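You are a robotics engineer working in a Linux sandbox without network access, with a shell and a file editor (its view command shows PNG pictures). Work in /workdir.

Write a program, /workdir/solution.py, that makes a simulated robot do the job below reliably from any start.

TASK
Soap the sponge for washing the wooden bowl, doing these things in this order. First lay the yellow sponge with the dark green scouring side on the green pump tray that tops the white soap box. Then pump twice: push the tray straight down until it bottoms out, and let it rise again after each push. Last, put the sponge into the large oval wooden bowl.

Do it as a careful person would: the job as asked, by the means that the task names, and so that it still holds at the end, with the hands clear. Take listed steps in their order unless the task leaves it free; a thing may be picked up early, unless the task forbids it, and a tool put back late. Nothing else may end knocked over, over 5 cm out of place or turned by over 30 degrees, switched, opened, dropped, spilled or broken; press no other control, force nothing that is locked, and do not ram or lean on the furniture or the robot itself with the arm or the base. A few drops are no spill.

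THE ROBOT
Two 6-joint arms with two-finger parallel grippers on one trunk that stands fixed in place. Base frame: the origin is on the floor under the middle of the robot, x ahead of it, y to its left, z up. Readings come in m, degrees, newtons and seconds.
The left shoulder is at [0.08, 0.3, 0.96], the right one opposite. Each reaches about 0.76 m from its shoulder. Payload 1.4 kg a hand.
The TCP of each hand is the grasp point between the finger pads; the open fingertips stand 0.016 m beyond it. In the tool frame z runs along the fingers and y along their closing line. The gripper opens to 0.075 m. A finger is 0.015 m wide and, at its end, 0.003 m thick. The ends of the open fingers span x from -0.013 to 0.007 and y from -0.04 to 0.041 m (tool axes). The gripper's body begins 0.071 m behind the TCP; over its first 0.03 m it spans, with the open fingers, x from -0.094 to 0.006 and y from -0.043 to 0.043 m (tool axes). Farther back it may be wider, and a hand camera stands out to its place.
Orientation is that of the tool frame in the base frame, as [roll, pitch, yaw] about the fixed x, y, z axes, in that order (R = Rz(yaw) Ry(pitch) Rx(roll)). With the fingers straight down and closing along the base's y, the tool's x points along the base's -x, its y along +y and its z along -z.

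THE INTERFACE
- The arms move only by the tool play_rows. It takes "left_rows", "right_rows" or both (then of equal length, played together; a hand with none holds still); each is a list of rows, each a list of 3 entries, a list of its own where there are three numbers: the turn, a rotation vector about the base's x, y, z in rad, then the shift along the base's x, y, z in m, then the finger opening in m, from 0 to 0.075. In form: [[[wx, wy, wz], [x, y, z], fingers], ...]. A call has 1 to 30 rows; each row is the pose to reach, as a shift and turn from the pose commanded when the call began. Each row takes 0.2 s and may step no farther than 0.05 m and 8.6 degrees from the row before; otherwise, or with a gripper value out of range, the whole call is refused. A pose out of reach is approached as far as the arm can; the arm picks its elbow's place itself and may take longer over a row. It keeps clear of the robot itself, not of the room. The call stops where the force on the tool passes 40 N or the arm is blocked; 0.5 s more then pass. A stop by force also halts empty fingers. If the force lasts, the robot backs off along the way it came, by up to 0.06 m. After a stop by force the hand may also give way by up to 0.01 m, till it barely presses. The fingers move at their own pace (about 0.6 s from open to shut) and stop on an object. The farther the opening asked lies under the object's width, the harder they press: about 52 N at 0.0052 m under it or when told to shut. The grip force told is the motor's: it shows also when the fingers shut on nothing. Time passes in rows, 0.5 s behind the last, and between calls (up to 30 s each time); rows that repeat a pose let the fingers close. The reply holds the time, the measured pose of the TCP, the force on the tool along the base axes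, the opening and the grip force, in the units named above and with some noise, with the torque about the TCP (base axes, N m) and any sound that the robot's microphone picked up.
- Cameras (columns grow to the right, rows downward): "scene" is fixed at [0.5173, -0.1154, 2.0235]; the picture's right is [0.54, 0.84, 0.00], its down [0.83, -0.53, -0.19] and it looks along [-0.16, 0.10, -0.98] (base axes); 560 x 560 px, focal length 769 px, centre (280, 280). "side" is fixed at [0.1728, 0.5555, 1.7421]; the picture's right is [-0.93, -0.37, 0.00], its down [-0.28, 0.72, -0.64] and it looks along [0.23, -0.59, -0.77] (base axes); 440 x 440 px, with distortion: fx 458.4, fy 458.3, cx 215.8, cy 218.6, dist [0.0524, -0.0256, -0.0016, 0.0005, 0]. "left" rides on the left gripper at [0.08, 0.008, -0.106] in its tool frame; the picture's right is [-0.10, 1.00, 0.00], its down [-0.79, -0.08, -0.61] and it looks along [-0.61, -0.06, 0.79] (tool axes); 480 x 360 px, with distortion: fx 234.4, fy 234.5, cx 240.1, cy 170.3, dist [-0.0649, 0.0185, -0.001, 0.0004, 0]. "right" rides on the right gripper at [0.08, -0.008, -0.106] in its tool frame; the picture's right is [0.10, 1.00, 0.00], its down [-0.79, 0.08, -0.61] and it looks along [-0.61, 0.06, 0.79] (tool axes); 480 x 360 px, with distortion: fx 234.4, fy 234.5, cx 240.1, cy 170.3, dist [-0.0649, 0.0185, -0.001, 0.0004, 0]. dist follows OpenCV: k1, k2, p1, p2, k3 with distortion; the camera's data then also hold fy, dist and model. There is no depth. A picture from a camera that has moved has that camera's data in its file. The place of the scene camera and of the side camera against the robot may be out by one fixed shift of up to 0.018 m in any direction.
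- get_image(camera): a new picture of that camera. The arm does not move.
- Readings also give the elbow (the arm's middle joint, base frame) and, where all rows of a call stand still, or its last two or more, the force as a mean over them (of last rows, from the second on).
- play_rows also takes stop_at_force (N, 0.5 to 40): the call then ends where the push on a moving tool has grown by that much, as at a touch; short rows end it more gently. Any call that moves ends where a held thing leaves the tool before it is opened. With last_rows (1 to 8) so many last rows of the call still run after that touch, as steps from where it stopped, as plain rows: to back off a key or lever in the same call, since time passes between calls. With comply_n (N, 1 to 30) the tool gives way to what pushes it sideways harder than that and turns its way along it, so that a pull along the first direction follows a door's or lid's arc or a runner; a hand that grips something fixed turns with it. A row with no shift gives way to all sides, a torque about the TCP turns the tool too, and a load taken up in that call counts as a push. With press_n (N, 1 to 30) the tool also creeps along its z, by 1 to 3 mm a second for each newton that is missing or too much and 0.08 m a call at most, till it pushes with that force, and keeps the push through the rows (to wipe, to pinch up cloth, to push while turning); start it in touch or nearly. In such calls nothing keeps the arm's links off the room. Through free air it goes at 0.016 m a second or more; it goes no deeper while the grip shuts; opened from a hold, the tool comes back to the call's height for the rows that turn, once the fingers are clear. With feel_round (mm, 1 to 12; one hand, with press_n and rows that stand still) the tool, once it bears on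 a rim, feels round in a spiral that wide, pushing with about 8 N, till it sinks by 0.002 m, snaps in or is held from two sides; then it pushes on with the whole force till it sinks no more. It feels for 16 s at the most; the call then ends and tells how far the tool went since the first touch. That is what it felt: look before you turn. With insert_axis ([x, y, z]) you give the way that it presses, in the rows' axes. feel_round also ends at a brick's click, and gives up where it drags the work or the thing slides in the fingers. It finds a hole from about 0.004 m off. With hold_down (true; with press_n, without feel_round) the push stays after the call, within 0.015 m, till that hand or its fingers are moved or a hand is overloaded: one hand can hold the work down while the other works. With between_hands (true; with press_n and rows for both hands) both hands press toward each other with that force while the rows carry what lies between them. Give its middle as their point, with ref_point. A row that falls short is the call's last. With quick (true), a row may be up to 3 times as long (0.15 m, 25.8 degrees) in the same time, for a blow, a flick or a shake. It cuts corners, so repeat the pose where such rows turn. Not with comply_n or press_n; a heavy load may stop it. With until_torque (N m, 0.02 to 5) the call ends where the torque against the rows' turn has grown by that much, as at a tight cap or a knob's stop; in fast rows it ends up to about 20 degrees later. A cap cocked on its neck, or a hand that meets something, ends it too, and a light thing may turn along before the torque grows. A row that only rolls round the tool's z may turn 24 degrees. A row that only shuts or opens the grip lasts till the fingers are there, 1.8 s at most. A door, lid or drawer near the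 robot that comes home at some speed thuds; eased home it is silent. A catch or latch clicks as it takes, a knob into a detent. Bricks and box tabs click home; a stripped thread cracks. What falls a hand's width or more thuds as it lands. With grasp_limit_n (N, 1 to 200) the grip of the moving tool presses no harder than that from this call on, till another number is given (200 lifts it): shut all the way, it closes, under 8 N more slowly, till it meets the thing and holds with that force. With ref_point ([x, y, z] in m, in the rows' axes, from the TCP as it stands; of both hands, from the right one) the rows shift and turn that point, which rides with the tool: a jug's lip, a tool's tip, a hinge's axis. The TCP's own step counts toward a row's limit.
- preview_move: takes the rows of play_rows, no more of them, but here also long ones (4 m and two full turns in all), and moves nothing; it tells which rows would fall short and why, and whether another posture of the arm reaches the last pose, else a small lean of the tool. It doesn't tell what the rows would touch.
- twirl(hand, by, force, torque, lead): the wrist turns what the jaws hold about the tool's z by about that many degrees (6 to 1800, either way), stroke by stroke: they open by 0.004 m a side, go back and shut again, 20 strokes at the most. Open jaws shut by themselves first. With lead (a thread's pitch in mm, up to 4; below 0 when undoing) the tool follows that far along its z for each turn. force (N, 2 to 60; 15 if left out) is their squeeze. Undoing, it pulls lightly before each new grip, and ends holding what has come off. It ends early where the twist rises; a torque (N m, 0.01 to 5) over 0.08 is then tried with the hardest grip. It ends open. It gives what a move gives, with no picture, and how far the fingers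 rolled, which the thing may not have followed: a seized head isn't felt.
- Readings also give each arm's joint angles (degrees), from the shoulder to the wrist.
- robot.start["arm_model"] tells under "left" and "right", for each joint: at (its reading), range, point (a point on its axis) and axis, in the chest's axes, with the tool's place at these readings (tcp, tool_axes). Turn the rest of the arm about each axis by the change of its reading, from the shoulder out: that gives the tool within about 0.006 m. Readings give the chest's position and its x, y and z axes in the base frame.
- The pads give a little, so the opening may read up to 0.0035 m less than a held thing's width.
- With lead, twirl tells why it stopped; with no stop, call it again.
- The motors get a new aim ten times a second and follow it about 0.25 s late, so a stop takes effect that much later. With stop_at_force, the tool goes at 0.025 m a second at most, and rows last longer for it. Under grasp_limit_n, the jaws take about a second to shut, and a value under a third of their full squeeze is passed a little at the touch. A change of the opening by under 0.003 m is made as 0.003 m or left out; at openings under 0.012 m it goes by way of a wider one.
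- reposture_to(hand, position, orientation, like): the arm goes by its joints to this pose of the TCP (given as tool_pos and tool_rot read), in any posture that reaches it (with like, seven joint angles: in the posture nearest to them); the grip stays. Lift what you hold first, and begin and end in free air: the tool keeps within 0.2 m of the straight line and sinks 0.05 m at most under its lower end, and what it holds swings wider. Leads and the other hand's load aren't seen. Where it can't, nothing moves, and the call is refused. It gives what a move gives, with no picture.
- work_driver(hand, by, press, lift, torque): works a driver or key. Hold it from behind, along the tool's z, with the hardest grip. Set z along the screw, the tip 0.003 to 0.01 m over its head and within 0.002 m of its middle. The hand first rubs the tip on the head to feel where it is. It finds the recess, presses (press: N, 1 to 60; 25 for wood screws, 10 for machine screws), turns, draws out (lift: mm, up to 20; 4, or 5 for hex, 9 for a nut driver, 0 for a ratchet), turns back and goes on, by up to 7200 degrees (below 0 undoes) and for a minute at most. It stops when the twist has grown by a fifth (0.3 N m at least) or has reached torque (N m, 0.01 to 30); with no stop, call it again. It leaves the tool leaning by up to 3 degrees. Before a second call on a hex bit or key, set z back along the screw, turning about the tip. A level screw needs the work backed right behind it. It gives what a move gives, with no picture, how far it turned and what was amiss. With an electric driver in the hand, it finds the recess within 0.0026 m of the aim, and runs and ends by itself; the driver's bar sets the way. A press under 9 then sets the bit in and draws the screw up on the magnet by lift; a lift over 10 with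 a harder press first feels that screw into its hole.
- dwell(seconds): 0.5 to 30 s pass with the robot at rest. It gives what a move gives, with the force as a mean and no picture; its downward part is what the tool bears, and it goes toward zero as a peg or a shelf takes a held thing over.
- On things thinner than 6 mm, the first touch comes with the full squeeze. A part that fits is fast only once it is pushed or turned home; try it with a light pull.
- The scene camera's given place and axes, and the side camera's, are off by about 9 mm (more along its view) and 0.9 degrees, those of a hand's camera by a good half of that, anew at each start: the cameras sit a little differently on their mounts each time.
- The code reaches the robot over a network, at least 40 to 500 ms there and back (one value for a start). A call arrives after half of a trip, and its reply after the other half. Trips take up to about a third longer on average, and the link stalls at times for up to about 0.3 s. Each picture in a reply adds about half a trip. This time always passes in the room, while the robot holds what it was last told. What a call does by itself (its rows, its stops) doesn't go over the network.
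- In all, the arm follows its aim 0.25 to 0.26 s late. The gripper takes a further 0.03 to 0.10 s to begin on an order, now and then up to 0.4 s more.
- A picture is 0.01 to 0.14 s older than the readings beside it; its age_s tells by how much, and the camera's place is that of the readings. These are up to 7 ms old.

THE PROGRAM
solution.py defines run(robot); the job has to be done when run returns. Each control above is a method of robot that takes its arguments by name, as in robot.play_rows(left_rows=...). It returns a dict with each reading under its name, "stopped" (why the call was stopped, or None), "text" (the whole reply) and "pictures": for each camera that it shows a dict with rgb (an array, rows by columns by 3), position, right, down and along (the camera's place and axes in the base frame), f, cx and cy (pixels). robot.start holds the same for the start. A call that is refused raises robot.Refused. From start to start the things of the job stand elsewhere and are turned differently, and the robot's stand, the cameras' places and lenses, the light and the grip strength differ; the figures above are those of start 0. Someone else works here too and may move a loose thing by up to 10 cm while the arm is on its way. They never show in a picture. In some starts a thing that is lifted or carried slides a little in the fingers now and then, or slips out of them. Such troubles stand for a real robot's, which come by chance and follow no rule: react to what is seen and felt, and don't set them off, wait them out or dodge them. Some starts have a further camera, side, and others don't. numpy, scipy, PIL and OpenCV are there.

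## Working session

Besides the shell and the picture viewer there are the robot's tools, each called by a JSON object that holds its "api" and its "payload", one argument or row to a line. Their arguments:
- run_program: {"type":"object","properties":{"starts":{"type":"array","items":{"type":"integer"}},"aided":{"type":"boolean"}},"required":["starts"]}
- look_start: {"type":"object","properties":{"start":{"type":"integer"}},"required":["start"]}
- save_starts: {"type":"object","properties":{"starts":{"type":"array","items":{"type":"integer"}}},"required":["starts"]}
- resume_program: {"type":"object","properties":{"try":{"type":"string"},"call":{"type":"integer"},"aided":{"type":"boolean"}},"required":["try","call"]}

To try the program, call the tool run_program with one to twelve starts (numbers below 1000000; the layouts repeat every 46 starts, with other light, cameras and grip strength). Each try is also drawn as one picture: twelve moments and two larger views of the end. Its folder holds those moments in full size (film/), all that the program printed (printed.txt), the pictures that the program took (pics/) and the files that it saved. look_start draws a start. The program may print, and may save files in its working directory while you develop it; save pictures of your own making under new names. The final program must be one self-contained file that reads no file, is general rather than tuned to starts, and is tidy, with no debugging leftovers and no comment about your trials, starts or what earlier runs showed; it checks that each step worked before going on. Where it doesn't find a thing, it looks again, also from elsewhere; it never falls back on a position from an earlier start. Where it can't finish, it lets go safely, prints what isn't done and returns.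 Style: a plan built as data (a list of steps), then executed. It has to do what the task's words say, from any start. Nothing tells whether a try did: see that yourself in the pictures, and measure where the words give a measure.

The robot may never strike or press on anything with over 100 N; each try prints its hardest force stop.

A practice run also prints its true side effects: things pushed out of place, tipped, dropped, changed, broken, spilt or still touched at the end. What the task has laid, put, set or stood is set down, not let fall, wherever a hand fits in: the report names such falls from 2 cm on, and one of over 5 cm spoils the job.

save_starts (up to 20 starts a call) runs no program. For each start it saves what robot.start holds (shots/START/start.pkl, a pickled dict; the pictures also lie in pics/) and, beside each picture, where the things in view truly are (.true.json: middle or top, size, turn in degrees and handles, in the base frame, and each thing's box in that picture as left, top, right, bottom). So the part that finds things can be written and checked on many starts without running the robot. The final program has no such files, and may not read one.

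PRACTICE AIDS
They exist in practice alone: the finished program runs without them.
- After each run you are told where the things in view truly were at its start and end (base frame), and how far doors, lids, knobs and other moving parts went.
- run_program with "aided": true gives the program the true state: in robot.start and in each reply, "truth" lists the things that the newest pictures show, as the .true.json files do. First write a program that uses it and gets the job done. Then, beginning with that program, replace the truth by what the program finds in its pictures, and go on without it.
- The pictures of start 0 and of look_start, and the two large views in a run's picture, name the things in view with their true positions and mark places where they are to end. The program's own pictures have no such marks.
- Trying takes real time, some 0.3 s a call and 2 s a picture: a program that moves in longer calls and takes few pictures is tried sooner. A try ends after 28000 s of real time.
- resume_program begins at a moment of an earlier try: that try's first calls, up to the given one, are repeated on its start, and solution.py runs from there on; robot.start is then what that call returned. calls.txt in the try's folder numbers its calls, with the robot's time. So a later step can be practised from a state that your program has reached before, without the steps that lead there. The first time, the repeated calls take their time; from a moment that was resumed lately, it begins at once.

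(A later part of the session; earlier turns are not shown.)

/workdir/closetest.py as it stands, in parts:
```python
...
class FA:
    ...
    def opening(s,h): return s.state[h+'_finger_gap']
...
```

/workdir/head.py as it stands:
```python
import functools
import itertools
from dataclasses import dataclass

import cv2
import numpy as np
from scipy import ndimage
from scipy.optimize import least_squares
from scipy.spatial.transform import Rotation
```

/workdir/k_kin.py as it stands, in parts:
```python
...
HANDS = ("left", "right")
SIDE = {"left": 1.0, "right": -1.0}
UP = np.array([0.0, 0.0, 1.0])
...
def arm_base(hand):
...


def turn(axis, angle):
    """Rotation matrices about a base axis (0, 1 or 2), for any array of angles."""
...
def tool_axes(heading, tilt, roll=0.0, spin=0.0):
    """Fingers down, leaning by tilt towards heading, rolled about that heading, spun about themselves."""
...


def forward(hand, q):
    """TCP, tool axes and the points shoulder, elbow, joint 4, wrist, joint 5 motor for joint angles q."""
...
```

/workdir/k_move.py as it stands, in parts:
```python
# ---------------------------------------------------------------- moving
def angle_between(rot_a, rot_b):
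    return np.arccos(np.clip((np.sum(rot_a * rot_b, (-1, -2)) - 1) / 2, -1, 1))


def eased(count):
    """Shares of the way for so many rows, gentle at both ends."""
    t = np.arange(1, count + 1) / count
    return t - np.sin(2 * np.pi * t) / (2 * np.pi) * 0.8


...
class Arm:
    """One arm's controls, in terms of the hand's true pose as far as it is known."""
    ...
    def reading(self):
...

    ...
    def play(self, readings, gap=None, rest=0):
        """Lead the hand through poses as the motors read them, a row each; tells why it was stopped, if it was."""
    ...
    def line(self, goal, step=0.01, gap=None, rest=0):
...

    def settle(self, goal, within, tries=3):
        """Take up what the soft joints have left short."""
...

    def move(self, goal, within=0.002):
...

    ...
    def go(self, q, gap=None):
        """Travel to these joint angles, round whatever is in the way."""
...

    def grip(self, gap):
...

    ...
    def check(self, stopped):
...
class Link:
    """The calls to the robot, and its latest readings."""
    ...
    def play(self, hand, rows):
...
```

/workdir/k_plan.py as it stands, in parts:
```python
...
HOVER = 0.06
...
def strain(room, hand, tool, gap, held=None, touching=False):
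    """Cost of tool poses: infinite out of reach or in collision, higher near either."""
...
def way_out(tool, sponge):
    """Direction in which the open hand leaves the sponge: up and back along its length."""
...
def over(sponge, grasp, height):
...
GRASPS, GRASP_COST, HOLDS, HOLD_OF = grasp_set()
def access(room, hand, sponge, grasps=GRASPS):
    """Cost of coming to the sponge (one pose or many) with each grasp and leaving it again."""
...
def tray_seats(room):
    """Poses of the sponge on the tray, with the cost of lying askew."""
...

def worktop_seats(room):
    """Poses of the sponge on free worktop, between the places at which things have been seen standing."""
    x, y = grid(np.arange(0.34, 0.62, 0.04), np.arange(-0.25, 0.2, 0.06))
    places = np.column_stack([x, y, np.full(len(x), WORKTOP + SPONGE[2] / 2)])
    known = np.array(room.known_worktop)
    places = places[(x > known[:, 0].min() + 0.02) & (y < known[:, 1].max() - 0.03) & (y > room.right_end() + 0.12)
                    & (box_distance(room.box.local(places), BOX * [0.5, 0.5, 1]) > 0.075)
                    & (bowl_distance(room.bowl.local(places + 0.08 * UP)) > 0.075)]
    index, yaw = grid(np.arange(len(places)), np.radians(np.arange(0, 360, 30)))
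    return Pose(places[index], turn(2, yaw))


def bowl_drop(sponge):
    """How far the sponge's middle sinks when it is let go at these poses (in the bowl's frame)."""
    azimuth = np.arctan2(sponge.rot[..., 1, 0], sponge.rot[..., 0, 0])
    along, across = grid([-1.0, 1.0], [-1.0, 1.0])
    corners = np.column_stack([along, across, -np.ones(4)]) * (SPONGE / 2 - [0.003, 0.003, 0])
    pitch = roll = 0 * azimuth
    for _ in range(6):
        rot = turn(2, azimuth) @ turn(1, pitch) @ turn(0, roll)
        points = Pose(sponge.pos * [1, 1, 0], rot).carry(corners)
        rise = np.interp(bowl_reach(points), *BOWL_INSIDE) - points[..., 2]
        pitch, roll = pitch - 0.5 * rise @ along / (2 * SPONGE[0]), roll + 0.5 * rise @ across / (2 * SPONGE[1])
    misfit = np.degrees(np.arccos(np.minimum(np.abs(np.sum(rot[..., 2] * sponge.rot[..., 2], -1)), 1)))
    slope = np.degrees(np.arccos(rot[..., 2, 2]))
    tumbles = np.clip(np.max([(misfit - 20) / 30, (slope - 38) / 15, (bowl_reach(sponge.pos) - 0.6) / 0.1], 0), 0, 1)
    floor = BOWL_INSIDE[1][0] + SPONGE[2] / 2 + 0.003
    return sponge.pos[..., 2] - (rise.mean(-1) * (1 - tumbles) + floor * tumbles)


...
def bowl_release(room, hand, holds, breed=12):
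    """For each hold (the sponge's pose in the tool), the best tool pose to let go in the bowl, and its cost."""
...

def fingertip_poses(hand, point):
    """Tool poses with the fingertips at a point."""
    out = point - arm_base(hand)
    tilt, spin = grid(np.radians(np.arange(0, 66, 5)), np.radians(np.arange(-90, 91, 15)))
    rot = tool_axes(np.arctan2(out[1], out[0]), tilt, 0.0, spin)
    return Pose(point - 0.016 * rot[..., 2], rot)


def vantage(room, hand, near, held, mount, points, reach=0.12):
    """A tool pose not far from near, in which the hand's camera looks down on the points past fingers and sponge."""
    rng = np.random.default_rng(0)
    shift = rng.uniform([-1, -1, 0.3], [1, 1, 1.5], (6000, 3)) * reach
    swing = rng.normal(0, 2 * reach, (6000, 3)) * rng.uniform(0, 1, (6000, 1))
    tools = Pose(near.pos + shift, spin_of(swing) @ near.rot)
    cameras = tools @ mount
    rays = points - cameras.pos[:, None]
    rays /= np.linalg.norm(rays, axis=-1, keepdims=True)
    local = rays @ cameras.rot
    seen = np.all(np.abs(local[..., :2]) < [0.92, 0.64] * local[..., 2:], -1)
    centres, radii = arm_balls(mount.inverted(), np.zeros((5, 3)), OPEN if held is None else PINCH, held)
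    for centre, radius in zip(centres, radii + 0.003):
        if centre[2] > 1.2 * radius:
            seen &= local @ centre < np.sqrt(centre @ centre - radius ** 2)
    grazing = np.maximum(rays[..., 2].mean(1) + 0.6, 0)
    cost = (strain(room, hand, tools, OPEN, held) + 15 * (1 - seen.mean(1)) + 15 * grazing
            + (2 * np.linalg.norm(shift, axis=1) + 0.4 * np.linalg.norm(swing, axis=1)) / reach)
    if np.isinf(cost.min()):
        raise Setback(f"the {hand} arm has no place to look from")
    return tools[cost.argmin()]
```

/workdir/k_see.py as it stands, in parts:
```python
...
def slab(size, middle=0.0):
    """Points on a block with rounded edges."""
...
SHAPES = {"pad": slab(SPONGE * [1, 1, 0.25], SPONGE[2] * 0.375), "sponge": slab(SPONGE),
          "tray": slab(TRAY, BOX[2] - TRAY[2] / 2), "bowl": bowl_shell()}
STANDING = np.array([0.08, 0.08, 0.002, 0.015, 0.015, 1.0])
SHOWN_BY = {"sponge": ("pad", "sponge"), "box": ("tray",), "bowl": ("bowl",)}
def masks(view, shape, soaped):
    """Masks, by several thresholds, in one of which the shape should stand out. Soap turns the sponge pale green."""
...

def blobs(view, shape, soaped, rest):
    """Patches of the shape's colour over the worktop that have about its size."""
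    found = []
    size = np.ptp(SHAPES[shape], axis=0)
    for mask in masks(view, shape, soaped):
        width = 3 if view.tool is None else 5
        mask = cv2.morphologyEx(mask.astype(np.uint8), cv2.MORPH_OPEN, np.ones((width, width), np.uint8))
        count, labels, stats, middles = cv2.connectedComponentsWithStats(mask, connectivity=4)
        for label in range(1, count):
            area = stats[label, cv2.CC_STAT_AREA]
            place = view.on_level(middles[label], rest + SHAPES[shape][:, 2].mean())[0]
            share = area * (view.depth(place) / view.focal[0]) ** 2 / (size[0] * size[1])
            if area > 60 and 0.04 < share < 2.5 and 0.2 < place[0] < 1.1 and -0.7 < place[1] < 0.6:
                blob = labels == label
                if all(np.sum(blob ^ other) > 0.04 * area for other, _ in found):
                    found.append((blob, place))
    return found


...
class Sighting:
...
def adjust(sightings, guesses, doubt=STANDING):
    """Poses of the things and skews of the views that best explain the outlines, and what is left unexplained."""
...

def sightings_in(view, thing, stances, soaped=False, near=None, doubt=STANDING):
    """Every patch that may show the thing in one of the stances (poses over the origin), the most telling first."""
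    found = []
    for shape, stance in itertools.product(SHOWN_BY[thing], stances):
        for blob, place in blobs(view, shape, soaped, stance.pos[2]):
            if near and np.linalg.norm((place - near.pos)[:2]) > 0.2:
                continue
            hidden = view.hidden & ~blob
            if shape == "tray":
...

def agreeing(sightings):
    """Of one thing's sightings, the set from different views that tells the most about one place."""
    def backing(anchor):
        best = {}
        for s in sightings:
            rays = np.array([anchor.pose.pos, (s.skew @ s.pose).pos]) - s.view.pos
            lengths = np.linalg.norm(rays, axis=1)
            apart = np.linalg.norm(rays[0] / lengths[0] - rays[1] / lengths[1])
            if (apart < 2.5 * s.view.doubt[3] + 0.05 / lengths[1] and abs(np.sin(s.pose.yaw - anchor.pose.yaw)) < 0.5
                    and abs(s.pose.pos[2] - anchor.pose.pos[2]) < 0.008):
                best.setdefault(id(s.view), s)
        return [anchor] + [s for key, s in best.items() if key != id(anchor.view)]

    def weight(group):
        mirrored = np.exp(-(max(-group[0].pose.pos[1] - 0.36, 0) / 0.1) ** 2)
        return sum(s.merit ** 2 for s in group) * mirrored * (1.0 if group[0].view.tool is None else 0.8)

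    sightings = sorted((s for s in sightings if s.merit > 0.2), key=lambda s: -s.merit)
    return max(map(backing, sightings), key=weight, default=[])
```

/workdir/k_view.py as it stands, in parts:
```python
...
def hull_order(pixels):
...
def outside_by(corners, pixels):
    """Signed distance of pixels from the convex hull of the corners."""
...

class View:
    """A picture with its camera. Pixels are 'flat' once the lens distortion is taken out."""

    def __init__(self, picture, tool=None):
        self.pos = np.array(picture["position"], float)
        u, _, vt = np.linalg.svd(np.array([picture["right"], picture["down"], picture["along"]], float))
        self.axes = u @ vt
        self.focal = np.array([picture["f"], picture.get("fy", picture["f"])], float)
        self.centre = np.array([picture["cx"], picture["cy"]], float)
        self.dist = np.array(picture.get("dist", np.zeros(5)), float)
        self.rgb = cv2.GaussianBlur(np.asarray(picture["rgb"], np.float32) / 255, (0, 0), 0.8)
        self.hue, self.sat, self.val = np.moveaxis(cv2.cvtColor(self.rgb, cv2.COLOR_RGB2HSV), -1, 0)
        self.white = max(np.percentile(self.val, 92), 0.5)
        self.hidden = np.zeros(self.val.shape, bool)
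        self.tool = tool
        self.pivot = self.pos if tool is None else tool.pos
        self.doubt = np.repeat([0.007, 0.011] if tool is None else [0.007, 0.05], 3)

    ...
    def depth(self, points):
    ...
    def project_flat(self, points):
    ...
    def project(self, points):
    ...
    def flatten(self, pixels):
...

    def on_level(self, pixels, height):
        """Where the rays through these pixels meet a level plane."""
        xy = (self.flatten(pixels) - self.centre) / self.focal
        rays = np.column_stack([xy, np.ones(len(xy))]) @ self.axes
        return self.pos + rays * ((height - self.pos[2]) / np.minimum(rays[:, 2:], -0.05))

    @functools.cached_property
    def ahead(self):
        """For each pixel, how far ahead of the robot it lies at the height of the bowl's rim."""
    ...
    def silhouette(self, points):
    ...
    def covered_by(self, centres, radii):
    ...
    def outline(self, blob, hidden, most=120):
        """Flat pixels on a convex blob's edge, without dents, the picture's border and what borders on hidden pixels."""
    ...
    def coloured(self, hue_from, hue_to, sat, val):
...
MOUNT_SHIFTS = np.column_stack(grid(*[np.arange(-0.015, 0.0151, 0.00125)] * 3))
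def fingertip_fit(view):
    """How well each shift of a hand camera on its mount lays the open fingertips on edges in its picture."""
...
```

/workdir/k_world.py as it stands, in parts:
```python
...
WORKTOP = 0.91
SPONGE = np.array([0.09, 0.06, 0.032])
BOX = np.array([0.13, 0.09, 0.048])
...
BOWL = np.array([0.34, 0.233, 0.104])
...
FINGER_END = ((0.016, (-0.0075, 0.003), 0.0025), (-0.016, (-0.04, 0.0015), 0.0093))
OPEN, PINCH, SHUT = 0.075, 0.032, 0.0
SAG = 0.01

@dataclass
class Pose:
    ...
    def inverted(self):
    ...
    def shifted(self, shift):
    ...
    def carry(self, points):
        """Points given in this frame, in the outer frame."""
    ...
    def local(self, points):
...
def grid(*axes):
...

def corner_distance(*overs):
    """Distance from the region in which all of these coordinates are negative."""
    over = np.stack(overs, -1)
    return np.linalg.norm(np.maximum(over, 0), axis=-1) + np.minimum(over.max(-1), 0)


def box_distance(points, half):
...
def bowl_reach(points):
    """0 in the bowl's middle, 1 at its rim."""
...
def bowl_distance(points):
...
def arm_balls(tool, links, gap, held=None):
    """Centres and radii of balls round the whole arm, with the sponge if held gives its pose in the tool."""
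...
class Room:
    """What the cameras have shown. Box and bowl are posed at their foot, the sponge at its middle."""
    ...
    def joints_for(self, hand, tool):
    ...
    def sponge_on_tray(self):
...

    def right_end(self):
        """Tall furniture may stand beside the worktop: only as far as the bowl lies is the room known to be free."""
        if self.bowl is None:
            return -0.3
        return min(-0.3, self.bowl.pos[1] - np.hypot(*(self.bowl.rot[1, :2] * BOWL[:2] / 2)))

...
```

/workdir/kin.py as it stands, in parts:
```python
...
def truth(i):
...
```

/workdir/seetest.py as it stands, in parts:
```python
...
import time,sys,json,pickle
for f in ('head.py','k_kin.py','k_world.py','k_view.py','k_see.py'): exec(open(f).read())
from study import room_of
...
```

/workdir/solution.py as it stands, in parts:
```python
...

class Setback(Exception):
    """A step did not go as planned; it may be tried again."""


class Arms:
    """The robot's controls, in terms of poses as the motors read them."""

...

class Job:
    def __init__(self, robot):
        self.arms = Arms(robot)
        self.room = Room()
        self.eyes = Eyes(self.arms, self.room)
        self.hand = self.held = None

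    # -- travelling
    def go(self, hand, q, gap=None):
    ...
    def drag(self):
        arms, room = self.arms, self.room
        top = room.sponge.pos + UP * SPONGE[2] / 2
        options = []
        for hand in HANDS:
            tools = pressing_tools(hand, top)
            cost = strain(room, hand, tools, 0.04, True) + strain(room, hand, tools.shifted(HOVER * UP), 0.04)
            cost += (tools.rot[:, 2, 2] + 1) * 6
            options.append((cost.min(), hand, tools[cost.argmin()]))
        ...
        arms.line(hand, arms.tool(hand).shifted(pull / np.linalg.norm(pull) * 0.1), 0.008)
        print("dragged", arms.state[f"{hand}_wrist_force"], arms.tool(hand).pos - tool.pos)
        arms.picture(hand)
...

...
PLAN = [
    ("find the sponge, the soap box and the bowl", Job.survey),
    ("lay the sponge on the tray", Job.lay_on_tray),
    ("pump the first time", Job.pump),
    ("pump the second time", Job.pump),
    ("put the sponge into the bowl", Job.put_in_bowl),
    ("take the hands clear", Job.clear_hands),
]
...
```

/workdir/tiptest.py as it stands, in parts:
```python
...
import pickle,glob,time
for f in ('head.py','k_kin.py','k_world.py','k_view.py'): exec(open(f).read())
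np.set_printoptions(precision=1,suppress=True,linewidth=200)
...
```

```bash
cd /workdir && python - <<'E'
s=open('k_view.py').read()
s=s.replace('''    def __init__(self, picture, tool=None):
        self.pos = np.array(picture["position"], float)
        u, _, vt = np.linalg.svd(np.array([picture["right"], picture["down"], picture["along"]], float))
        self.axes = u @ vt
''','''    def __init__(self, picture, camera, tool=None):
        self.pos, self.axes = camera.pos, camera.rot.T
''')
s=s.replace('''        self.hidden = np.zeros(self.val.shape, bool)
''','''        self.hidden = np.zeros(self.val.shape, bool)
        self.carried = np.zeros(self.val.shape, bool)
''')
s=s.replace('''class View:''','''def camera_pose(picture):
    u, _, vt = np.linalg.svd(np.array([picture["right"], picture["down"], picture["along"]], float))
    return Pose(np.array(picture["position"], float), (u @ vt).T)


class View:''')
s=s.replace('''    def on_level(self, pixels, height):
        """Where the rays through these pixels meet a level plane."""
        xy = (self.flatten(pixels) - self.centre) / self.focal
        rays = np.column_stack([xy, np.ones(len(xy))]) @ self.axes
        return self.pos + rays * ((height - self.pos[2]) / np.minimum(rays[:, 2:], -0.05))
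''','''    def on_level(self, pixels, height, near=None):
        """Where the rays through these pixels meet a level plane; rays that only graze it end beside the point near."""
        xy = (self.flatten(pixels) - self.centre) / self.focal
        rays = np.column_stack([xy, np.ones(len(xy))]) @ self.axes
        rays /= np.linalg.norm(rays, axis=1, keepdims=True)
        fall, pull = np.minimum(rays[:, 2], -0.05), 0.0 if near is None else 0.03
        beside = 0.0 if near is None else rays @ (near - self.pos)
        return self.pos + rays * (((height - self.pos[2]) * fall + pull * beside) / (fall ** 2 + pull))[:, None]
''')
open('k_view.py','w').write('\n\n'+s.lstrip('\n'))
s=open('k_see.py').read()
a=s.index('def blobs(');b=s.index('@dataclass')
s=s[:a]+'''def blobs(view, shape, soaped, rest, near):
    """Patches of the shape's colour over the worktop that have about its size; a carried sponge does not part them."""
    found = []
    size = np.ptp(SHAPES[shape], axis=0)
    width = 3 if view.tool is None else 5
    for mask in masks(view, shape, soaped):
        mask = cv2.morphologyEx((mask & ~view.carried).astype(np.uint8), cv2.MORPH_OPEN, np.ones((width, width), np.uint8))
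        _, parts, stats, _ = cv2.connectedComponentsWithStats(mask, connectivity=4)
        joined = cv2.connectedComponents(mask | view.carried, connectivity=4)[1]
        patches = [parts == label for label in np.flatnonzero(stats[:, cv2.CC_STAT_AREA] > 60)[1:]]
        parted = [patch for patch in patches if joined[patch][0] in joined[view.carried][:1]]
        for blob in patches + [a | b for a, b in itertools.combinations(parted, 2)]:
            area = blob.sum()
            height = rest + SHAPES[shape][:, 2].mean()
            place = view.on_level(np.argwhere(blob).mean(0)[::-1], height, near and near.pos)[0]
            share = area * (view.depth(place) / view.focal[0]) ** 2 / (size[0] * size[1])
            if (0.04 < share < 3 and 0.2 < place[0] < 1.1 and -0.7 < place[1] < 0.6
                    and (near is None or np.linalg.norm((place - near.pos)[:2]) < 0.2)
                    and all(np.sum(blob ^ other) > 0.04 * area for other, _ in found)):
                found.append((blob, place))
    return found


'''+s[b:]
a=s.index('def sightings_in(');b=s.index('def agreeing(')
s=s[:a]+'''def fit_outline(sighting, blob, hidden, guess, doubt):
    """The sighting with the pose that suits its outline best, and a merit from 0 to 1 for how well that explains the blob."""
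    view = sighting.view
    poses, skews, unexplained = adjust([sighting], {sighting.thing: guess}, doubt)
    fitted = replace(sighting, pose=poses[sighting.thing], skew=skews[id(view)])
    corners = (fitted.skew @ fitted.pose).carry(SHAPES[sighting.shape])
    whole = view.silhouette(corners)
    overlap = np.sum(blob & whole) / np.sum(blob | (whole & ~hidden))
    flat = view.project_flat(corners).astype(np.float32)
    share = min(np.sum(blob) / cv2.contourArea(flat[hull_order(flat)]), 1)
    fitted.merit = overlap ** 3 * share ** 0.5 * np.exp(-unexplained / 100)
    if sighting.shape == "bowl":
        fitted.merit *= min(np.median(view.val[blob]) / view.white / 0.75, 1) ** 3
    return fitted


def sightings_in(view, thing, stances, soaped=False, near=None, doubt=STANDING):
    """Every patch that may show the thing in one of the stances (poses over the origin), the most telling first."""
    found = []
    for shape, stance in itertools.product(SHOWN_BY[thing], stances):
        for blob, place in blobs(view, shape, soaped, stance.pos[2], near):
            hidden = view.hidden & ~blob
            if shape == "tray":
                hidden |= view.coloured(40, 100, 0.5, 0.3)
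            if shape == "bowl" and view.tool is None:
                hidden |= view.ahead > view.ahead[blob].max() - 0.012
            sighting = Sighting(view, thing, shape, view.outline(blob, hidden))
            if len(sighting.edge) < 25:
                continue
            guesses = [Pose(place * [1, 1, 0], turn(2, yaw)) @ stance for yaw in np.radians(np.arange(0, 180, 15))]
            misses = [np.abs(outside_by(view.project_flat(g.carry(SHAPES[shape])), sighting.edge)).mean() for g in guesses]
            for guess in [guesses[np.argmin(misses)]] + [near] * (near is not None):
                fitted = fit_outline(sighting, blob, hidden, guess, doubt)
                if near is not None:
                    fitted.merit *= 1 - 0.4 * np.sin(fitted.pose.yaw - near.yaw) ** 2
                found.append(fitted)
    return sorted(found, key=lambda s: -s.merit)


'''+s[b:]
open('k_see.py','w').write('\n\n'+s.lstrip('\n').rstrip('\n')+'\n')
s=open('head.py').read().replace('import dataclass','import dataclass, replace')
s=s.rstrip('\n')+'''


class Setback(Exception):
    """A step did not go as planned; it may be tried again."""
'''
open('head.py','w').write(s)
for f in ('k_kin.py','k_world.py'):
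    s=open(f).read();open(f,'w').write('\n\n'+s.strip('\n')+'\n')
E
cat > k_eyes.py <<'E'


def looks_soaped(sighting):
    view = sighting.view
    whole = view.silhouette((sighting.skew @ sighting.pose).carry(SHAPES["sponge"])) & ~view.hidden
    red, green = view.rgb[..., 0], view.rgb[..., 1]
    pale = view.coloured(80, 175, 0.15, 0.35) & (red > 0.55 * green) & (red > 0.28 * view.white)
    return np.sum(whole & pale) > 0.7 * np.sum(whole)


def stance_of(pose):
    """A pose without its place and turn on the worktop."""
    return Pose(pose.pos * UP, turn(2, -pose.yaw) @ pose.rot)


class Eyes:
    """Takes pictures and keeps the room up to date from them."""

    def __init__(self, link, arms, room):
        self.link, self.arms, self.room = link, arms, room
        pictures = link.state["pictures"]
        self.fixed = [camera for camera in pictures if camera not in HANDS]
        self.mount = {hand: arms[hand].reading.inverted() @ camera_pose(pictures[hand]) for hand in HANDS}
        self.mount_score = {hand: -20 * np.sum(MOUNT_SHIFTS ** 2, 1) for hand in HANDS}
        self.soaped = False

    def view(self, camera):
        picture = self.link.picture(camera)
        if camera in HANDS:
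            pose = camera_pose(picture).shifted(-SAG * UP)
            view = View(picture, pose, pose @ self.mount[camera].inverted())
            if self.arms[camera]["finger_gap"] > OPEN - 0.002:
                self.mount_score[camera] += np.maximum(fingertip_fit(view), 0) ** 2
            view.pos = view.pos + view.tool.rot @ MOUNT_SHIFTS[self.mount_score[camera].argmax()]
        else:
            view = View(picture, camera_pose(picture))
        for hand, arm in self.arms.items():
            tool = view.tool if hand == camera else arm.tool
            centres, radii = arm_balls(tool, forward(hand, arm.joints)[2], arm["finger_gap"])
            view.hidden |= view.covered_by(centres, radii + (0.002 if hand == camera else 0.015))
            if arm.held is not None and view.depth(tool.pos) > 0.08:
                view.carried |= view.silhouette((tool @ arm.held).carry(slab(SPONGE + 0.008)))
        view.hidden |= view.carried
        return view

    def sightings(self, view, thing, stances, near=None):
        if thing != "sponge":
            return sightings_in(view, thing, stances, near=near)
        return [s for soaped in sorted({self.soaped, True}) for s in sightings_in(view, thing, stances, soaped, near)
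                if looks_soaped(s) == soaped]

    def take_in(self, groups, views):
        """Work out the things' poses and the hands' misreadings from agreeing sightings."""
        poses, skews, _ = adjust(sum(groups.values(), []), {thing: group[0].pose for thing, group in groups.items()})
        for thing, pose in poses.items():
            known = getattr(self.room, thing)
            half_turns = 0 if known is None else np.round((known.yaw - pose.yaw) / np.pi)
            setattr(self.room, thing, Pose(pose.pos, turn(2, np.pi * half_turns) @ pose.rot))
        for hand in HANDS:
            skew = skews.get(id(views.get(hand)))
            if skew is not None:
                shift = (skew @ views[hand].tool).pos - views[hand].tool.pos
                self.room.misread[hand] = Pose(shift + SAG * UP, skew.rot)
        if "sponge" in groups:
            self.soaped = self.soaped or looks_soaped(groups["sponge"][0])
        self.link.robot.saw(self, groups, views) #DBG

    def survey(self, things):
        """Look for the things anywhere on the worktop with all cameras; tells which were not found."""
        views = {camera: self.view(camera) for camera in self.fixed + list(HANDS)}
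        groups = {}
        for thing in things:
            stances = [Pose((WORKTOP + (thing == "sponge") * SPONGE[2] / 2) * UP, np.eye(3))]
            groups[thing] = agreeing([s for view in views.values() for s in self.sightings(view, thing, stances)])
        found = {thing: group for thing, group in groups.items() if group}
        if found:
            self.take_in(found, views)
        return [thing for thing in things if thing not in found]

    def close_up(self, hand, thing, with_fixed=False):
        """Look for a thing with a hand's camera, about where it was last seen."""
        known = getattr(self.room, thing)
        views = {camera: self.view(camera) for camera in [hand] + self.fixed * with_fixed}
        found = [s for view in views.values() for s in self.sightings(view, thing, [stance_of(known)], known)]
        group = agreeing(found) if with_fixed else [s for s in found if s.merit > 0.25]
        if not group:
            self.link.robot.saw(self, {}, views, found) #DBG
            raise Setback(f"the {thing} is not to be seen where it was")
        self.take_in({thing: group if with_fixed else [max(group, key=lambda s: s.merit)]}, views)
        pose = getattr(self.room, thing)
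        setattr(self.room, thing, Pose(pose.pos * [1, 1, 0], turn(2, pose.yaw)) @ stance_of(known))
E
```

```text
(no output)
```

```bash
cd /workdir && cat > k_job.py <<'E'


# ---------------------------------------------------------------- the job
PARKED = np.radians([0, -38, 110, 85, 0, 0])
LOOKOUTS = [([0.24, 0.21, 1.18], -25, 37), ([0.32, 0.15, 1.22], -20, 15), ([0.36, 0.27, 1.24], -5, 35)]
RELAY_COST = 7.0


def level_unit(vec):
    return vec * [1, 1, 0] / np.hypot(vec[0], vec[1])


def heading_of(vec):
    return np.arctan2(vec[1], vec[0])


class Job:
    def __init__(self, robot):
        link, self.room = Link(robot), Room()
        self.arms = {hand: Arm(link, self.room, hand) for hand in HANDS}
        self.eyes = Eyes(link, self.arms, self.room)
        self.oriented = self.in_bowl = False
        self.strokes = 0

    @property
    def carrier(self):
        return next((arm for arm in self.arms.values() if arm.held is not None), None)

    def park(self, arm):
        if np.abs(arm.joints - PARKED).max() > 0.15:
            arm.go(PARKED)

    def travel(self, arm, tool, gap=None):
        self.park(self.arms[HANDS[arm.hand == "left"]])
        arm.go(self.room.joints_for(arm.hand, tool)[0], gap)

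    def look_from(self, arm, near, points, reach):
        self.travel(arm, vantage(self.room, arm.hand, near, arm.held, self.eyes.mount[arm.hand], points, reach))

    def rise(self, arm):
        tool = arm.tool
        if tool.pos[2] < WORKTOP + 0.09 and (self.room.bowl is None or bowl_reach(self.room.bowl.local(tool.pos)) > 1):
            arm.line(tool.shifted(UP * max(WORKTOP + 0.06 - tool.pos[2], 0.04)), 0.02)

    # -- handling the sponge
    def pick(self, arm, grasp):
        """Take the sponge; tells whether it still lay where the grasp was chosen for."""
        room, expected = self.room, self.room.sponge
        self.travel(arm, over(expected, grasp, HOVER), OPEN)
        for look in range(5):
            self.eyes.close_up(arm.hand, "sponge")
            if np.linalg.norm(room.sponge.pos - expected.pos) > 0.035 or angle_between(room.sponge.rot, expected.rot) > 0.3:
                return False
            poised = over(room.sponge, grasp, 0.036)
            off = np.abs((arm.tool.pos - poised.pos) @ room.sponge.rot)
            print("  off", (off * 1000).round(), np.degrees(angle_between(arm.tool.rot, poised.rot)).round()) #DBG
            if np.all(off < [0.01, 0.0025 + 0.0005 * look, 0.01]) and angle_between(arm.tool.rot, poised.rot) < 0.06 + 0.015 * look:
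                break
            arm.move(poised)
        arm.move(room.sponge @ grasp, 0.003)
        arm.grip(PINCH)
        held = arm.tool.inverted() @ room.sponge
        arm.held = Pose(held.pos * [1, 0, 1], held.rot)
        arm.link.robot.hold("gripped", arm) #DBG
        arm.line(arm.tool.shifted(0.04 * UP))
        arm.check(None)
        arm.link.robot.hold("lifted", arm) #DBG
        return True

    def release(self, arm):
        arm.link.robot.hold("release", arm) #DBG
        arm.held = None
        arm.grip(OPEN)

    def set_down(self, arm, seat):
        grasp = arm.held.inverted()
        self.travel(arm, over(seat, grasp, 0.035))
        arm.move((seat @ grasp).shifted(0.007 * UP), 0.003)
        self.release(arm)
        self.room.sponge = seat
        arm.line(arm.tool.shifted(HOVER * way_out(arm.tool, seat)))
        self.eyes.close_up(arm.hand, "sponge")

    def fetch(self, goal):
        """Take the sponge with a grasp that suits the goal's costs, by way of a place on the worktop if need be."""
        room = self.room
        for _ in range(6):
            start = {hand: access(room, hand, room.sponge) + GRASP_COST for hand in HANDS}
            direct = {hand: start[hand] + goal[hand] for hand in HANDS}
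            seats = worktop_seats(room)
            there = {hand: access(room, hand, seats) for hand in HANDS}
            onward = np.min([np.min(there[hand] + GRASP_COST + goal[hand], 1) for hand in HANDS], 0)
            relay = {hand: start[hand] + there[hand] + onward[:, None] + RELAY_COST for hand in HANDS}
            taker, helper = (min(HANDS, key=lambda hand: cost[hand].min(initial=np.inf)) for cost in (direct, relay))
            print("fetch", taker, direct[taker].min().round(1), np.degrees(np.arccos(-GRASPS.rot[direct[taker].argmin(), 2, 2])).round(), GRASPS.pos[direct[taker].argmin(), 0], "relay", helper, relay[helper].min(initial=np.inf).round(1)) #DBG
            if relay[helper].min(initial=np.inf) < direct[taker].min():
                seat, grasp = np.unravel_index(relay[helper].argmin(), relay[helper].shape)
                if self.pick(self.arms[helper], GRASPS[grasp]):
                    self.set_down(self.arms[helper], seats[seat])
            elif np.isinf(direct[taker].min()):
                self.draw_nearer()
            elif self.pick(self.arms[taker], GRASPS[direct[taker].argmin()]):
                return self.arms[taker]
        raise Setback("no grasp on the sponge was found")

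    def draw_nearer(self):
        """Hook the fingertips behind a sponge that no hand can take as it lies, and pull it over the worktop."""
        room = self.room
        cost, hand, hook, pull = min((sweep(room, hand) for hand in HANDS), key=lambda option: option[0])
        print("sweep", cost, hand, pull, np.degrees(np.arccos(-(room.sponge @ hook).rot[2, 2]))) #DBG
        if np.isinf(cost):
            raise Setback("the sponge lies out of reach")
        arm, expected = self.arms[hand], room.sponge
        self.travel(arm, (expected @ hook).shifted(HOVER * UP), HOOK)
        self.eyes.close_up(hand, "sponge")
        if np.linalg.norm(room.sponge.pos - expected.pos) < 0.035:
            arm.move((room.sponge @ hook).shifted(0.03 * UP), 0.004)
            arm.move(room.sponge @ hook, 0.003)
            arm.move((room.sponge @ hook).shifted(pull), 0.01)
            room.sponge = room.sponge.shifted(pull * 0.9)
            arm.line(arm.tool.shifted(HOVER * UP - 0.15 * pull))
            self.eyes.close_up(hand, "sponge")

    def bowl_goal(self):
        return {hand: bowl_release(self.room, hand, HOLDS)[1][HOLD_OF] for hand in HANDS}

    # -- the steps
    def find_things(self):
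        room, carrier = self.room, self.carrier
        missing = ["box", "bowl"] + ["sponge"] * (carrier is None)
        for place, heading, tilt in LOOKOUTS:
            for arm in [carrier] if carrier else sorted(self.arms.values(), key=lambda a: -a.tool.pos[0]):
                side = SIDE[arm.hand]
                lookout = Pose(np.array(place) * [1, side, 1], tool_axes(np.radians(heading) * side, np.radians(tilt)))
                if carrier:
                    lookout.pos = np.array([max(place[0], room.front() + 0.03), place[1] * side - 0.08, place[2] - 0.08])
                self.rise(arm)
                arm.go(room.joints_for(arm.hand, lookout)[0], None if carrier else OPEN)
            missing = self.eyes.survey(missing)
            if not missing:
                room.known_worktop += [room.box.pos] + [room.sponge.pos] * (not room.known_worktop)
                self.oriented = True
                return
        raise Setback("not to be seen: the " + " and the ".join(missing))

    def lay_on_tray(self):
        room = self.room
        seats, askew = tray_seats(room)
        goal = self.bowl_goal()
        onward = np.min([access(room, hand, seats) + GRASP_COST + goal[hand] for hand in HANDS], (0, 2))
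        askew = askew + np.minimum(onward - min(onward.min(), 99), RELAY_COST)
        arm = self.carrier or self.fetch({hand: np.min(access(room, hand, seats) + askew[:, None], 0) for hand in HANDS})

        def best_seat():
            seats = tray_seats(room)[0]
            cost = access(room, arm.hand, seats, arm.held.inverted()[None])[:, 0] + askew
            print("seat", cost.argmin(), cost.min().round(1)) #DBG
            if np.isinf(cost.min()):
                self.put_aside(arm)
                raise Setback("the tray cannot be reached with this grasp")
            return seats[cost.argmin()]

        self.look_from(arm, best_seat() @ arm.held.inverted(), room.box.carry(SHAPES["tray"][::3]), 0.08)
        arm.link.robot.hold("vantage", arm) #DBG
        self.eyes.close_up(arm.hand, "box")
        self.set_down(arm, best_seat())

    def put_aside(self, arm):
        seats = worktop_seats(self.room)
        cost = access(self.room, arm.hand, seats, arm.held.inverted()[None])[:, 0]
        cost += 10 * np.linalg.norm(seats.pos - arm.tool.pos, axis=1)
        if np.isfinite(cost.min(initial=np.inf)):
            self.set_down(arm, seats[cost.argmin()])

    def pump(self):
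        room = self.room
        if self.carrier or not room.sponge_on_tray():
            return self.lay_on_tray()
        self.strokes *= self.eyes.soaped
        expected = room.sponge
        _, hand, tool = min((press(room, hand, self.arms[hand].tool) for hand in HANDS), key=lambda option: option[0])
        arm = self.arms[hand]
        self.travel(arm, tool.shifted(0.04 * UP), SHUT)
        self.eyes.close_up(hand, "sponge")
        if not room.sponge_on_tray():
            raise Setback("the sponge or the soap box has been moved")
        tool = tool.shifted(room.sponge.pos - expected.pos)
        arm.move(tool.shifted(0.012 * UP), 0.003)
        arm.play(arm.reading[None], rest=2)
        idle = arm["wrist_force"][2]
        stopped = arm.line(tool.shifted(-0.028 * UP), 0.008, rest=3)
        for _ in range(5):
            depth, force = tool.pos[2] - arm.tool.pos[2], arm["wrist_force"][2] - idle
            print("  push %s tilt %.0f: %.1f mm %.1f N" % (hand, np.degrees(np.arccos(-tool.rot[2, 2])), depth * 1000, force), arm.link.robot.tray()) #DBG
            if stopped or depth > 0.026 or (force > 11 and depth > 0.012):
                self.strokes += 1
                break
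            stopped = arm.line(arm.tool.shifted(-0.008 * UP), 0.004, rest=3)
        arm.line(arm.tool.shifted(0.04 * UP))
        arm.move(tool.shifted(0.04 * UP), 0.008)
        self.eyes.close_up(hand, "sponge")

    def put_in_bowl(self):
        room = self.room
        arm = self.carrier or self.fetch(self.bowl_goal())
        out = level_unit(room.bowl.pos - arm_base(arm.hand))
        near_rim = room.bowl.pos - out / bowl_reach(out @ room.bowl.rot) + BOWL[2] * UP
        facing = Pose(near_rim - 0.12 * out, tool_axes(heading_of(out), np.radians(30)))
        self.look_from(arm, facing, room.bowl.carry(SHAPES["bowl"][::5]), 0.1)
        arm.link.robot.hold("vantage", arm) #DBG
        self.eyes.close_up(arm.hand, "bowl", with_fixed=True)
        tools, cost = bowl_release(room, arm.hand, arm.held[None], breed=60)
        print("bowl", cost.round(1), "drop %.0f" % (1000 * bowl_drop(room.bowl.inverted() @ tools[0] @ arm.held)), np.degrees(room.joints_for(arm.hand, tools[0])[0]).round()) #DBG
        if np.isinf(cost[0]):
            self.put_aside(arm)
            raise Setback("the bowl cannot be reached with this grasp")
        way_back = arm.joints
        self.travel(arm, tools[0])
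        arm.settle(tools[0], 0.003)
        self.release(arm)
        room.sponge = None
        arm.go(way_back)
        self.travel(arm, Pose(near_rim - 0.08 * out + 0.2 * UP, tool_axes(heading_of(out), np.radians(20))))
        self.in_bowl = self.eyes.sees_sponge_in_bowl(arm.hand)
        if not self.in_bowl:
            raise Setback("the sponge is not to be seen in the bowl")

    def clear_hands(self):
        for arm in sorted(self.arms.values(), key=lambda a: -a.tool.pos[0]):
            self.rise(arm)
            self.park(arm)

    def hands_clear(self):
        return all(np.abs(arm.joints - PARKED).max() <= 0.15 for arm in self.arms.values())

    # -- running the plan
    def carry_out(self, name, act, done):
        for _ in range(6):
            try:
                if not self.oriented:
                    self.find_things()
                if not done(self):
                    act(self)
            except Setback as setback:
                print(f"{name}: {setback}")
                self.oriented = False
            if self.oriented and done(self):
                return True
        return False

    def give_up(self):
        """Set the sponge down if it is in a hand, and take the hands away."""
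        for action in (lambda: self.carrier and self.put_aside(self.carrier), self.clear_hands):
            try:
                action()
            except Setback as setback:
                print(setback)


PLAN = [
    ("find the sponge, the soap box and the bowl", Job.find_things, lambda job: job.oriented),
    ("lay the sponge on the tray", Job.lay_on_tray, lambda job: not job.carrier and job.room.sponge_on_tray()),
    ("pump the first time", Job.pump, lambda job: job.strokes >= 1 and job.eyes.soaped),
    ("pump the second time", Job.pump, lambda job: job.strokes >= 2),
    ("put the sponge into the bowl", Job.put_in_bowl, lambda job: job.in_bowl),
    ("take the hands clear", Job.clear_hands, Job.hands_clear),
]


def run(robot):
    job = Job(robot)
    for number, step in enumerate(PLAN):
        robot.mark(step[0]) #DBG
        if not job.carry_out(*step):
            job.give_up()
            print("Not done: " + "; ".join(name for name, _, _ in PLAN[number:]))
            return
    print("Done: the sponge is soaped and lies in the bowl.")
E
python - <<'E'
s=open('/workdir/k_plan.py').read()
a=s.index('def fingertip_poses');b=s.index('def vantage')
s=s[:a]+'''def press(room, hand, now):
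    """Cost, hand and tool pose for pushing on the sponge's middle with shut fingertips, as upright as may be."""
    top = room.sponge.pos + UP * SPONGE[2] / 2
    tilt, spin = grid(np.radians(np.arange(0, 66, 5)), np.radians(np.arange(-90, 91, 15)))
    rot = tool_axes(heading_of(top - arm_base(hand)), tilt, 0.0, spin)
    tools = Pose(top - 0.016 * rot[..., 2], rot)
    cost = (strain(room, hand, tools.shifted(-0.02 * UP), SHUT, touching=True) + strain(room, hand, tools.shifted(0.04 * UP), SHUT)
            + 6 * (1 - np.cos(tilt)) + 0.5 * angle_between(rot, now.rot) + 3 * np.linalg.norm(now.pos - top))
    return cost.min(), hand, tools[cost.argmin()]


def sweep(room, hand):
    """Cost, hand, tool pose in the sponge's frame, and pull for drawing the sponge nearer by its far long side."""
    sponge = room.sponge
    across = level_unit(sponge.rot[:, 1]) * np.sign(sponge.rot[:, 1] @ (sponge.pos - arm_base(hand)))
    tilt, veer, bearing, length = grid(np.radians(np.arange(10, 61, 5)), np.radians([-20, -10, 0, 10, 20]),
                                       np.radians([-30, -15, 0, 15, 30]), [0.06, 0.09, 0.12])
    rot = tool_axes(heading_of(across) + veer, tilt)
    behind = SPONGE[1] / 2 + 0.008 + 0.012 * np.tan(tilt) + HOOK / 2 * np.abs(np.sin(veer))
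    tools = Pose(sponge.pos + behind[:, None] * across + (SPONGE[2] / 2 - 0.012) * UP - 0.016 * rot[..., 2], rot)
    pulls = -length[:, None] * (turn(2, bearing) @ across)
    ends = sponge.shifted(pulls)
    cost = sum(strain(room, hand, tools.shifted(shift), HOOK) for shift in (HOVER * UP, 0, pulls / 2, pulls))
    cost += 8 * (veer ** 2 + bearing ** 2) - 30 * length + np.where(room.is_free(ends.pos, 0.05), 0, np.inf)
    best = cost.argmin()
    return cost[best], hand, sponge.inverted() @ tools[best], pulls[best]


'''+s[b:]
a=s.index('def worktop_seats');b=s.index('def bowl_drop')
s=s[:a]+'''def worktop_seats(room):
    """Poses of the sponge on free worktop."""
    x, y = grid(np.arange(0.34, 0.62, 0.04), np.arange(-0.25, 0.2, 0.06))
    places = np.column_stack([x, y, np.full(len(x), WORKTOP + SPONGE[2] / 2)])
    places = places[room.is_free(places, 0.075)]
    index, yaw = grid(np.arange(len(places)), np.radians(np.arange(0, 360, 30)))
    return Pose(places[index], turn(2, yaw))


'''+s[b:]
s=s.replace('''+ 15 * (1 - seen.mean(1)) + 15 * grazing
''','''+ 15 * (1 - seen.mean(1)) + 15 * grazing + 60 * np.maximum(room.front() - tools.pos[:, 0], 0)
''')
open('/workdir/k_plan.py','w').write(s)
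s=open('/workdir/k_world.py').read()
s=s.replace('OPEN, PINCH, SHUT = 0.075, 0.032, 0.0','OPEN, HOOK, PINCH, SHUT = 0.075, 0.04, 0.032, 0.0')
s=s.replace('''    def right_end(self):''','''    def front(self):
        """The worktop is known to reach as far forward as things have been seen standing on it."""
        return min(place[0] for place in self.known_worktop)

    def is_free(self, places, radius):
        """Whether these places lie on known worktop, with so much room to the box and the bowl."""
        x, y = places[:, 0], places[:, 1]
        return ((x > self.front() + 0.01) & (y > self.right_end() + 0.1) & (y < max(p[1] for p in self.known_worktop))
                & (box_distance(self.box.local(places), BOX * [0.5, 0.5, 1]) > radius)
                & (bowl_distance(self.bowl.local(places + 0.08 * UP)) > radius))

    def right_end(self):''')
s=s.replace('''def corner_distance(''','''def level_unit(vec):
    return vec * [1, 1, 0] / np.hypot(vec[0], vec[1])


def heading_of(vec):
    return np.arctan2(vec[..., 1], vec[..., 0])


def angle_between(rot_a, rot_b):
    return np.arccos(np.clip((np.sum(rot_a * rot_b, (-1, -2)) - 1) / 2, -1, 1))


def corner_distance(''',1)
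open('/workdir/k_world.py','w').write(s)
s=open('/workdir/k_move.py').read()
a=s.index('def angle_between');b=s.index('def eased')
open('/workdir/k_move.py','w').write(s[:a]+s[b:])
s=open('/workdir/k_job.py').read()
a=s.index('def level_unit');b=s.index('class Job')
open('/workdir/k_job.py','w').write(s[:a]+s[b:])
s=open('/workdir/k_eyes.py').read()
s=s.replace('''def looks_soaped(sighting):
    view = sighting.view
    whole = view.silhouette((sighting.skew @ sighting.pose).carry(SHAPES["sponge"])) & ~view.hidden
    red, green = view.rgb[..., 0], view.rgb[..., 1]
    pale = view.coloured(80, 175, 0.15, 0.35) & (red > 0.55 * green) & (red > 0.28 * view.white)
    return np.sum(whole & pale) > 0.7 * np.sum(whole)
''','''def looks_soaped(sighting):
    view = sighting.view
    whole = view.silhouette((sighting.skew @ sighting.pose).carry(SHAPES["sponge"])) & ~view.hidden
    red, green = view.rgb[..., 0], view.rgb[..., 1]
    pale = view.coloured(80, 175, 0.15, 0.35) & (red > 0.55 * green) & (red > 0.28 * view.white)
    return np.sum(whole & pale) > 0.7 * np.sum(whole)
''')
s+='''
    def sees_sponge_in_bowl(self, hand):
        """Whether a camera sees some square centimetres of the sponge's green through the bowl's opening."""
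        rim = self.room.bowl.carry(SHAPES["bowl"][SHAPES["bowl"][:, 2] > BOWL[2] - 0.001])
        for camera in [hand] + self.fixed:
            view = self.view(camera)
            green = view.silhouette(rim) & view.coloured(70, 175, 0.2, 0.2) & ~view.hidden
            green = cv2.morphologyEx(green.astype(np.uint8), cv2.MORPH_OPEN, np.ones((3, 3), np.uint8))
            print("  in bowl", camera, (1e4 * green.sum() * (view.depth(self.room.bowl.pos) / view.focal[0]) ** 2).round(1)) #DBG
            if green.sum() * (view.depth(self.room.bowl.pos) / view.focal[0]) ** 2 > 6e-4:
                return True
        return False
'''
open('/workdir/k_eyes.py','w').write(s)
E
cat > devlog.py <<'E'


import pickle, traceback
np.set_printoptions(precision=3, suppress=True, linewidth=200)
class Logged:
    def __init__(s,robot):
        s._r=robot;s.start=robot.start;s.Refused=robot.Refused;s.log=[('start',{},robot.start)];s.T={};s.note(robot.start);s.n=0
    def note(s,rep):
        for t in rep.get('truth',[]): s.T[t['name']]=t
    def __getattr__(s,name):
        f=getattr(s._r,name)
        def call(**k):
            rep=f(**k);s.log.append((name,k,rep));s.note(rep);s.n+=1;return rep
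        return call
    def mark(s,*a): s.log.append(('mark',a,{}));print('==',len(s.log)-1,'#%d'%s.n,*a)
    def save(s): pickle.dump(s.log,open('log.pkl','wb'))
    def tray(s): return s.T.get('soap caddy tray',{}).get('now')
    def true(s,name):
        T=s.T
        if name=='sponge':
            if 'sponge' not in T: return None
            c=np.array(T['sponge']['corners']);e=c[1]-c[0];f=c[2]-c[1];e=e if np.linalg.norm(e[:2])>np.linalg.norm(f[:2]) else f
            return Pose(np.array(T['sponge']['centre']),turn(2,np.arctan2(e[1],e[0])))
        t=T.get('washing-up soap caddy' if name=='box' else 'wooden dough bowl')
        return t and Pose(np.array(t['centre'][:2]+[t['foot_top_z'][0]]),turn(2,np.radians(t['yaw'])))
    def saw(s,eyes,groups,views,found=()):
        o='  %d saw'%(len(s.log)-1);rec={}
        for n,g in groups.items():
            p=getattr(eyes.room,n);t=s.true(n)
            o+=' %s %s'%(n,'/'.join('%.2f'%x.merit for x in g))
            o+=' d%s %.0f°'%(((p.pos-t.pos)*1000).round().astype(int),(np.degrees(p.yaw-t.yaw)+90)%180-90) if t else ' %s %.0f°'%(p.pos,np.degrees(p.yaw))
            rec[n]=[(next(c for c,v in views.items() if v is x.view),x.merit,x.view.project(x.view.rim((x.skew@x.pose).carry(SHAPES[x.shape])))) for x in g]
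        hs=[h for h in HANDS if h in views]
        if len(hs)==1 and groups:
            m=eyes.room.misread[hs[0]];w=np.degrees(Rotation.from_matrix(m.rot).as_rotvec())
            o+=' mis z%.0f %s'%(m.pos[2]*1000,w.round().astype(int));rec['mis']=(hs[0],m.pos,w,eyes.arms[hs[0]].joints,{n:(getattr(eyes.room,n).pos,s.true(n) and s.true(n).pos) for n in groups})
        if not groups: o+=' NONE '+' '.join('%.2f'%x.merit for x in found[:5])
        print(o+(' S' if eyes.soaped else ''));s.log.append(('saw',rec,{}))
    def hold(s,what,arm):
        t=s.true('sponge');o='  %d %s %s g%.1f %.0fmm'%(len(s.log),what,arm.hand[0],arm['grip_force'],1000*arm['finger_gap'])
        if t: o+=' true-believed %s top %.0f'%(((t.pos-(arm.tool@arm.held).pos)*1000).round().astype(int),1000*(s.T['sponge']['top_z']-t.pos[2]))
        print(o);s.get_image(camera=arm.hand)
_run=run
def run(robot):
    robot=Logged(robot)
    try: _run(robot)
    finally:
        robot.save()
E
cat > build.sh <<'E'
#!/bin/bash
# build.sh dev|final
P="head.py k_kin.py k_world.py k_view.py k_see.py k_eyes.py k_plan.py k_move.py k_job.py"
if [ "$1" = final ]; then cat $P | grep -v '#DBG' > solution.py; else cat $P devlog.py > solution.py; fi
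python -c "import ast;ast.parse(open('solution.py').read())" && wc -l solution.py
E
chmod +x build.sh; ./build.sh dev; python -m pyflakes solution.py 2>&1 | head
cat > plantest.py <<'E'
import sys,time
from kin import load,truth
exec(open('solution.py').read())
def room_of(T):
    L=Logged.__new__(Logged);L.T=T;r=Room()
    for n in('sponge','box','bowl'): setattr(r,n,L.true(n))
    r.known_worktop=[r.box.pos,r.sponge.pos];return r
if __name__=='__main__':
  for i in map(int,sys.argv[1:]):
    r=room_of(truth(i));t=time.time()
    tools,c=bowl_release(r,'right',HOLDS);t1=time.time();cl=bowl_release(r,'left',HOLDS)[1];t2=time.time();k=c.argmin()
    t3,c3=bowl_release(r,'right',HOLDS[k][None],60)
    g=HOLDS.inverted()
    print(i,r.bowl.pos[:2],'cost %.1f %.1f left %.1f'%(c[k],c3[0],cl.min()),'tilt %.0f back %.0f drop %.0f'%(np.degrees(np.arcsin(g.rot[k,0,2])),-1000*g.pos[k,0],1000*bowl_drop(r.bowl.inverted()@t3[0]@HOLDS[k])),'%.1f %.1f %.1f'%(t1-t,t2-t1,time.time()-t2),'sweep',[np.round(sweep(r,h)[0],1) for h in HANDS])
E
export OMP_NUM_THREADS=1; python plantest.py 0 3 12 22 27 2 13 28
```

```text
1286 solution.py
python3.13: No module named pyflakes
0 [ 0.746 -0.178] cost 4.5 2.9 left 23.4 tilt 50 back 26 drop 6 1.8 1.1 0.4 sweep [np.float64(inf), np.float64(inf)]
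3 [ 0.645 -0.238] cost 0.0 0.0 left 19.5 tilt 30 back 26 drop 4 2.2 1.4 0.7 sweep [np.float64(inf), np.float64(inf)]
12 [ 0.811 -0.234] cost 18.4 17.9 left inf tilt -40 back -26 drop 30 1.4 0.2 0.2 sweep [np.float64(inf), np.float64(inf)]
22 [ 0.817 -0.283] cost 19.9 18.6 left inf tilt -40 back -26 drop 32 1.4 0.2 0.2 sweep [np.float64(inf), np.float64(inf)]
27 [ 0.81  -0.177] cost 18.9 17.7 left inf tilt -40 back -26 drop 29 1.4 0.2 0.2 sweep [np.float64(4.7), np.float64(-1.8)]
2 [ 0.772 -0.201] cost 11.0 9.1 left 31.6 tilt 60 back 0 drop 15 1.5 0.8 0.3 sweep [np.float64(inf), np.float64(inf)]
13 [ 0.732 -0.227] cost 1.0 1.0 left 26.9 tilt 50 back 26 drop 3 1.9 1.0 0.4 sweep [np.float64(inf), np.float64(inf)]
28 [ 0.676 -0.283] cost 0.0 0.0 left 24.1 tilt 40 back 26 drop 5 2.2 1.0 0.6 sweep [np.float64(inf), np.float64(inf)]
```

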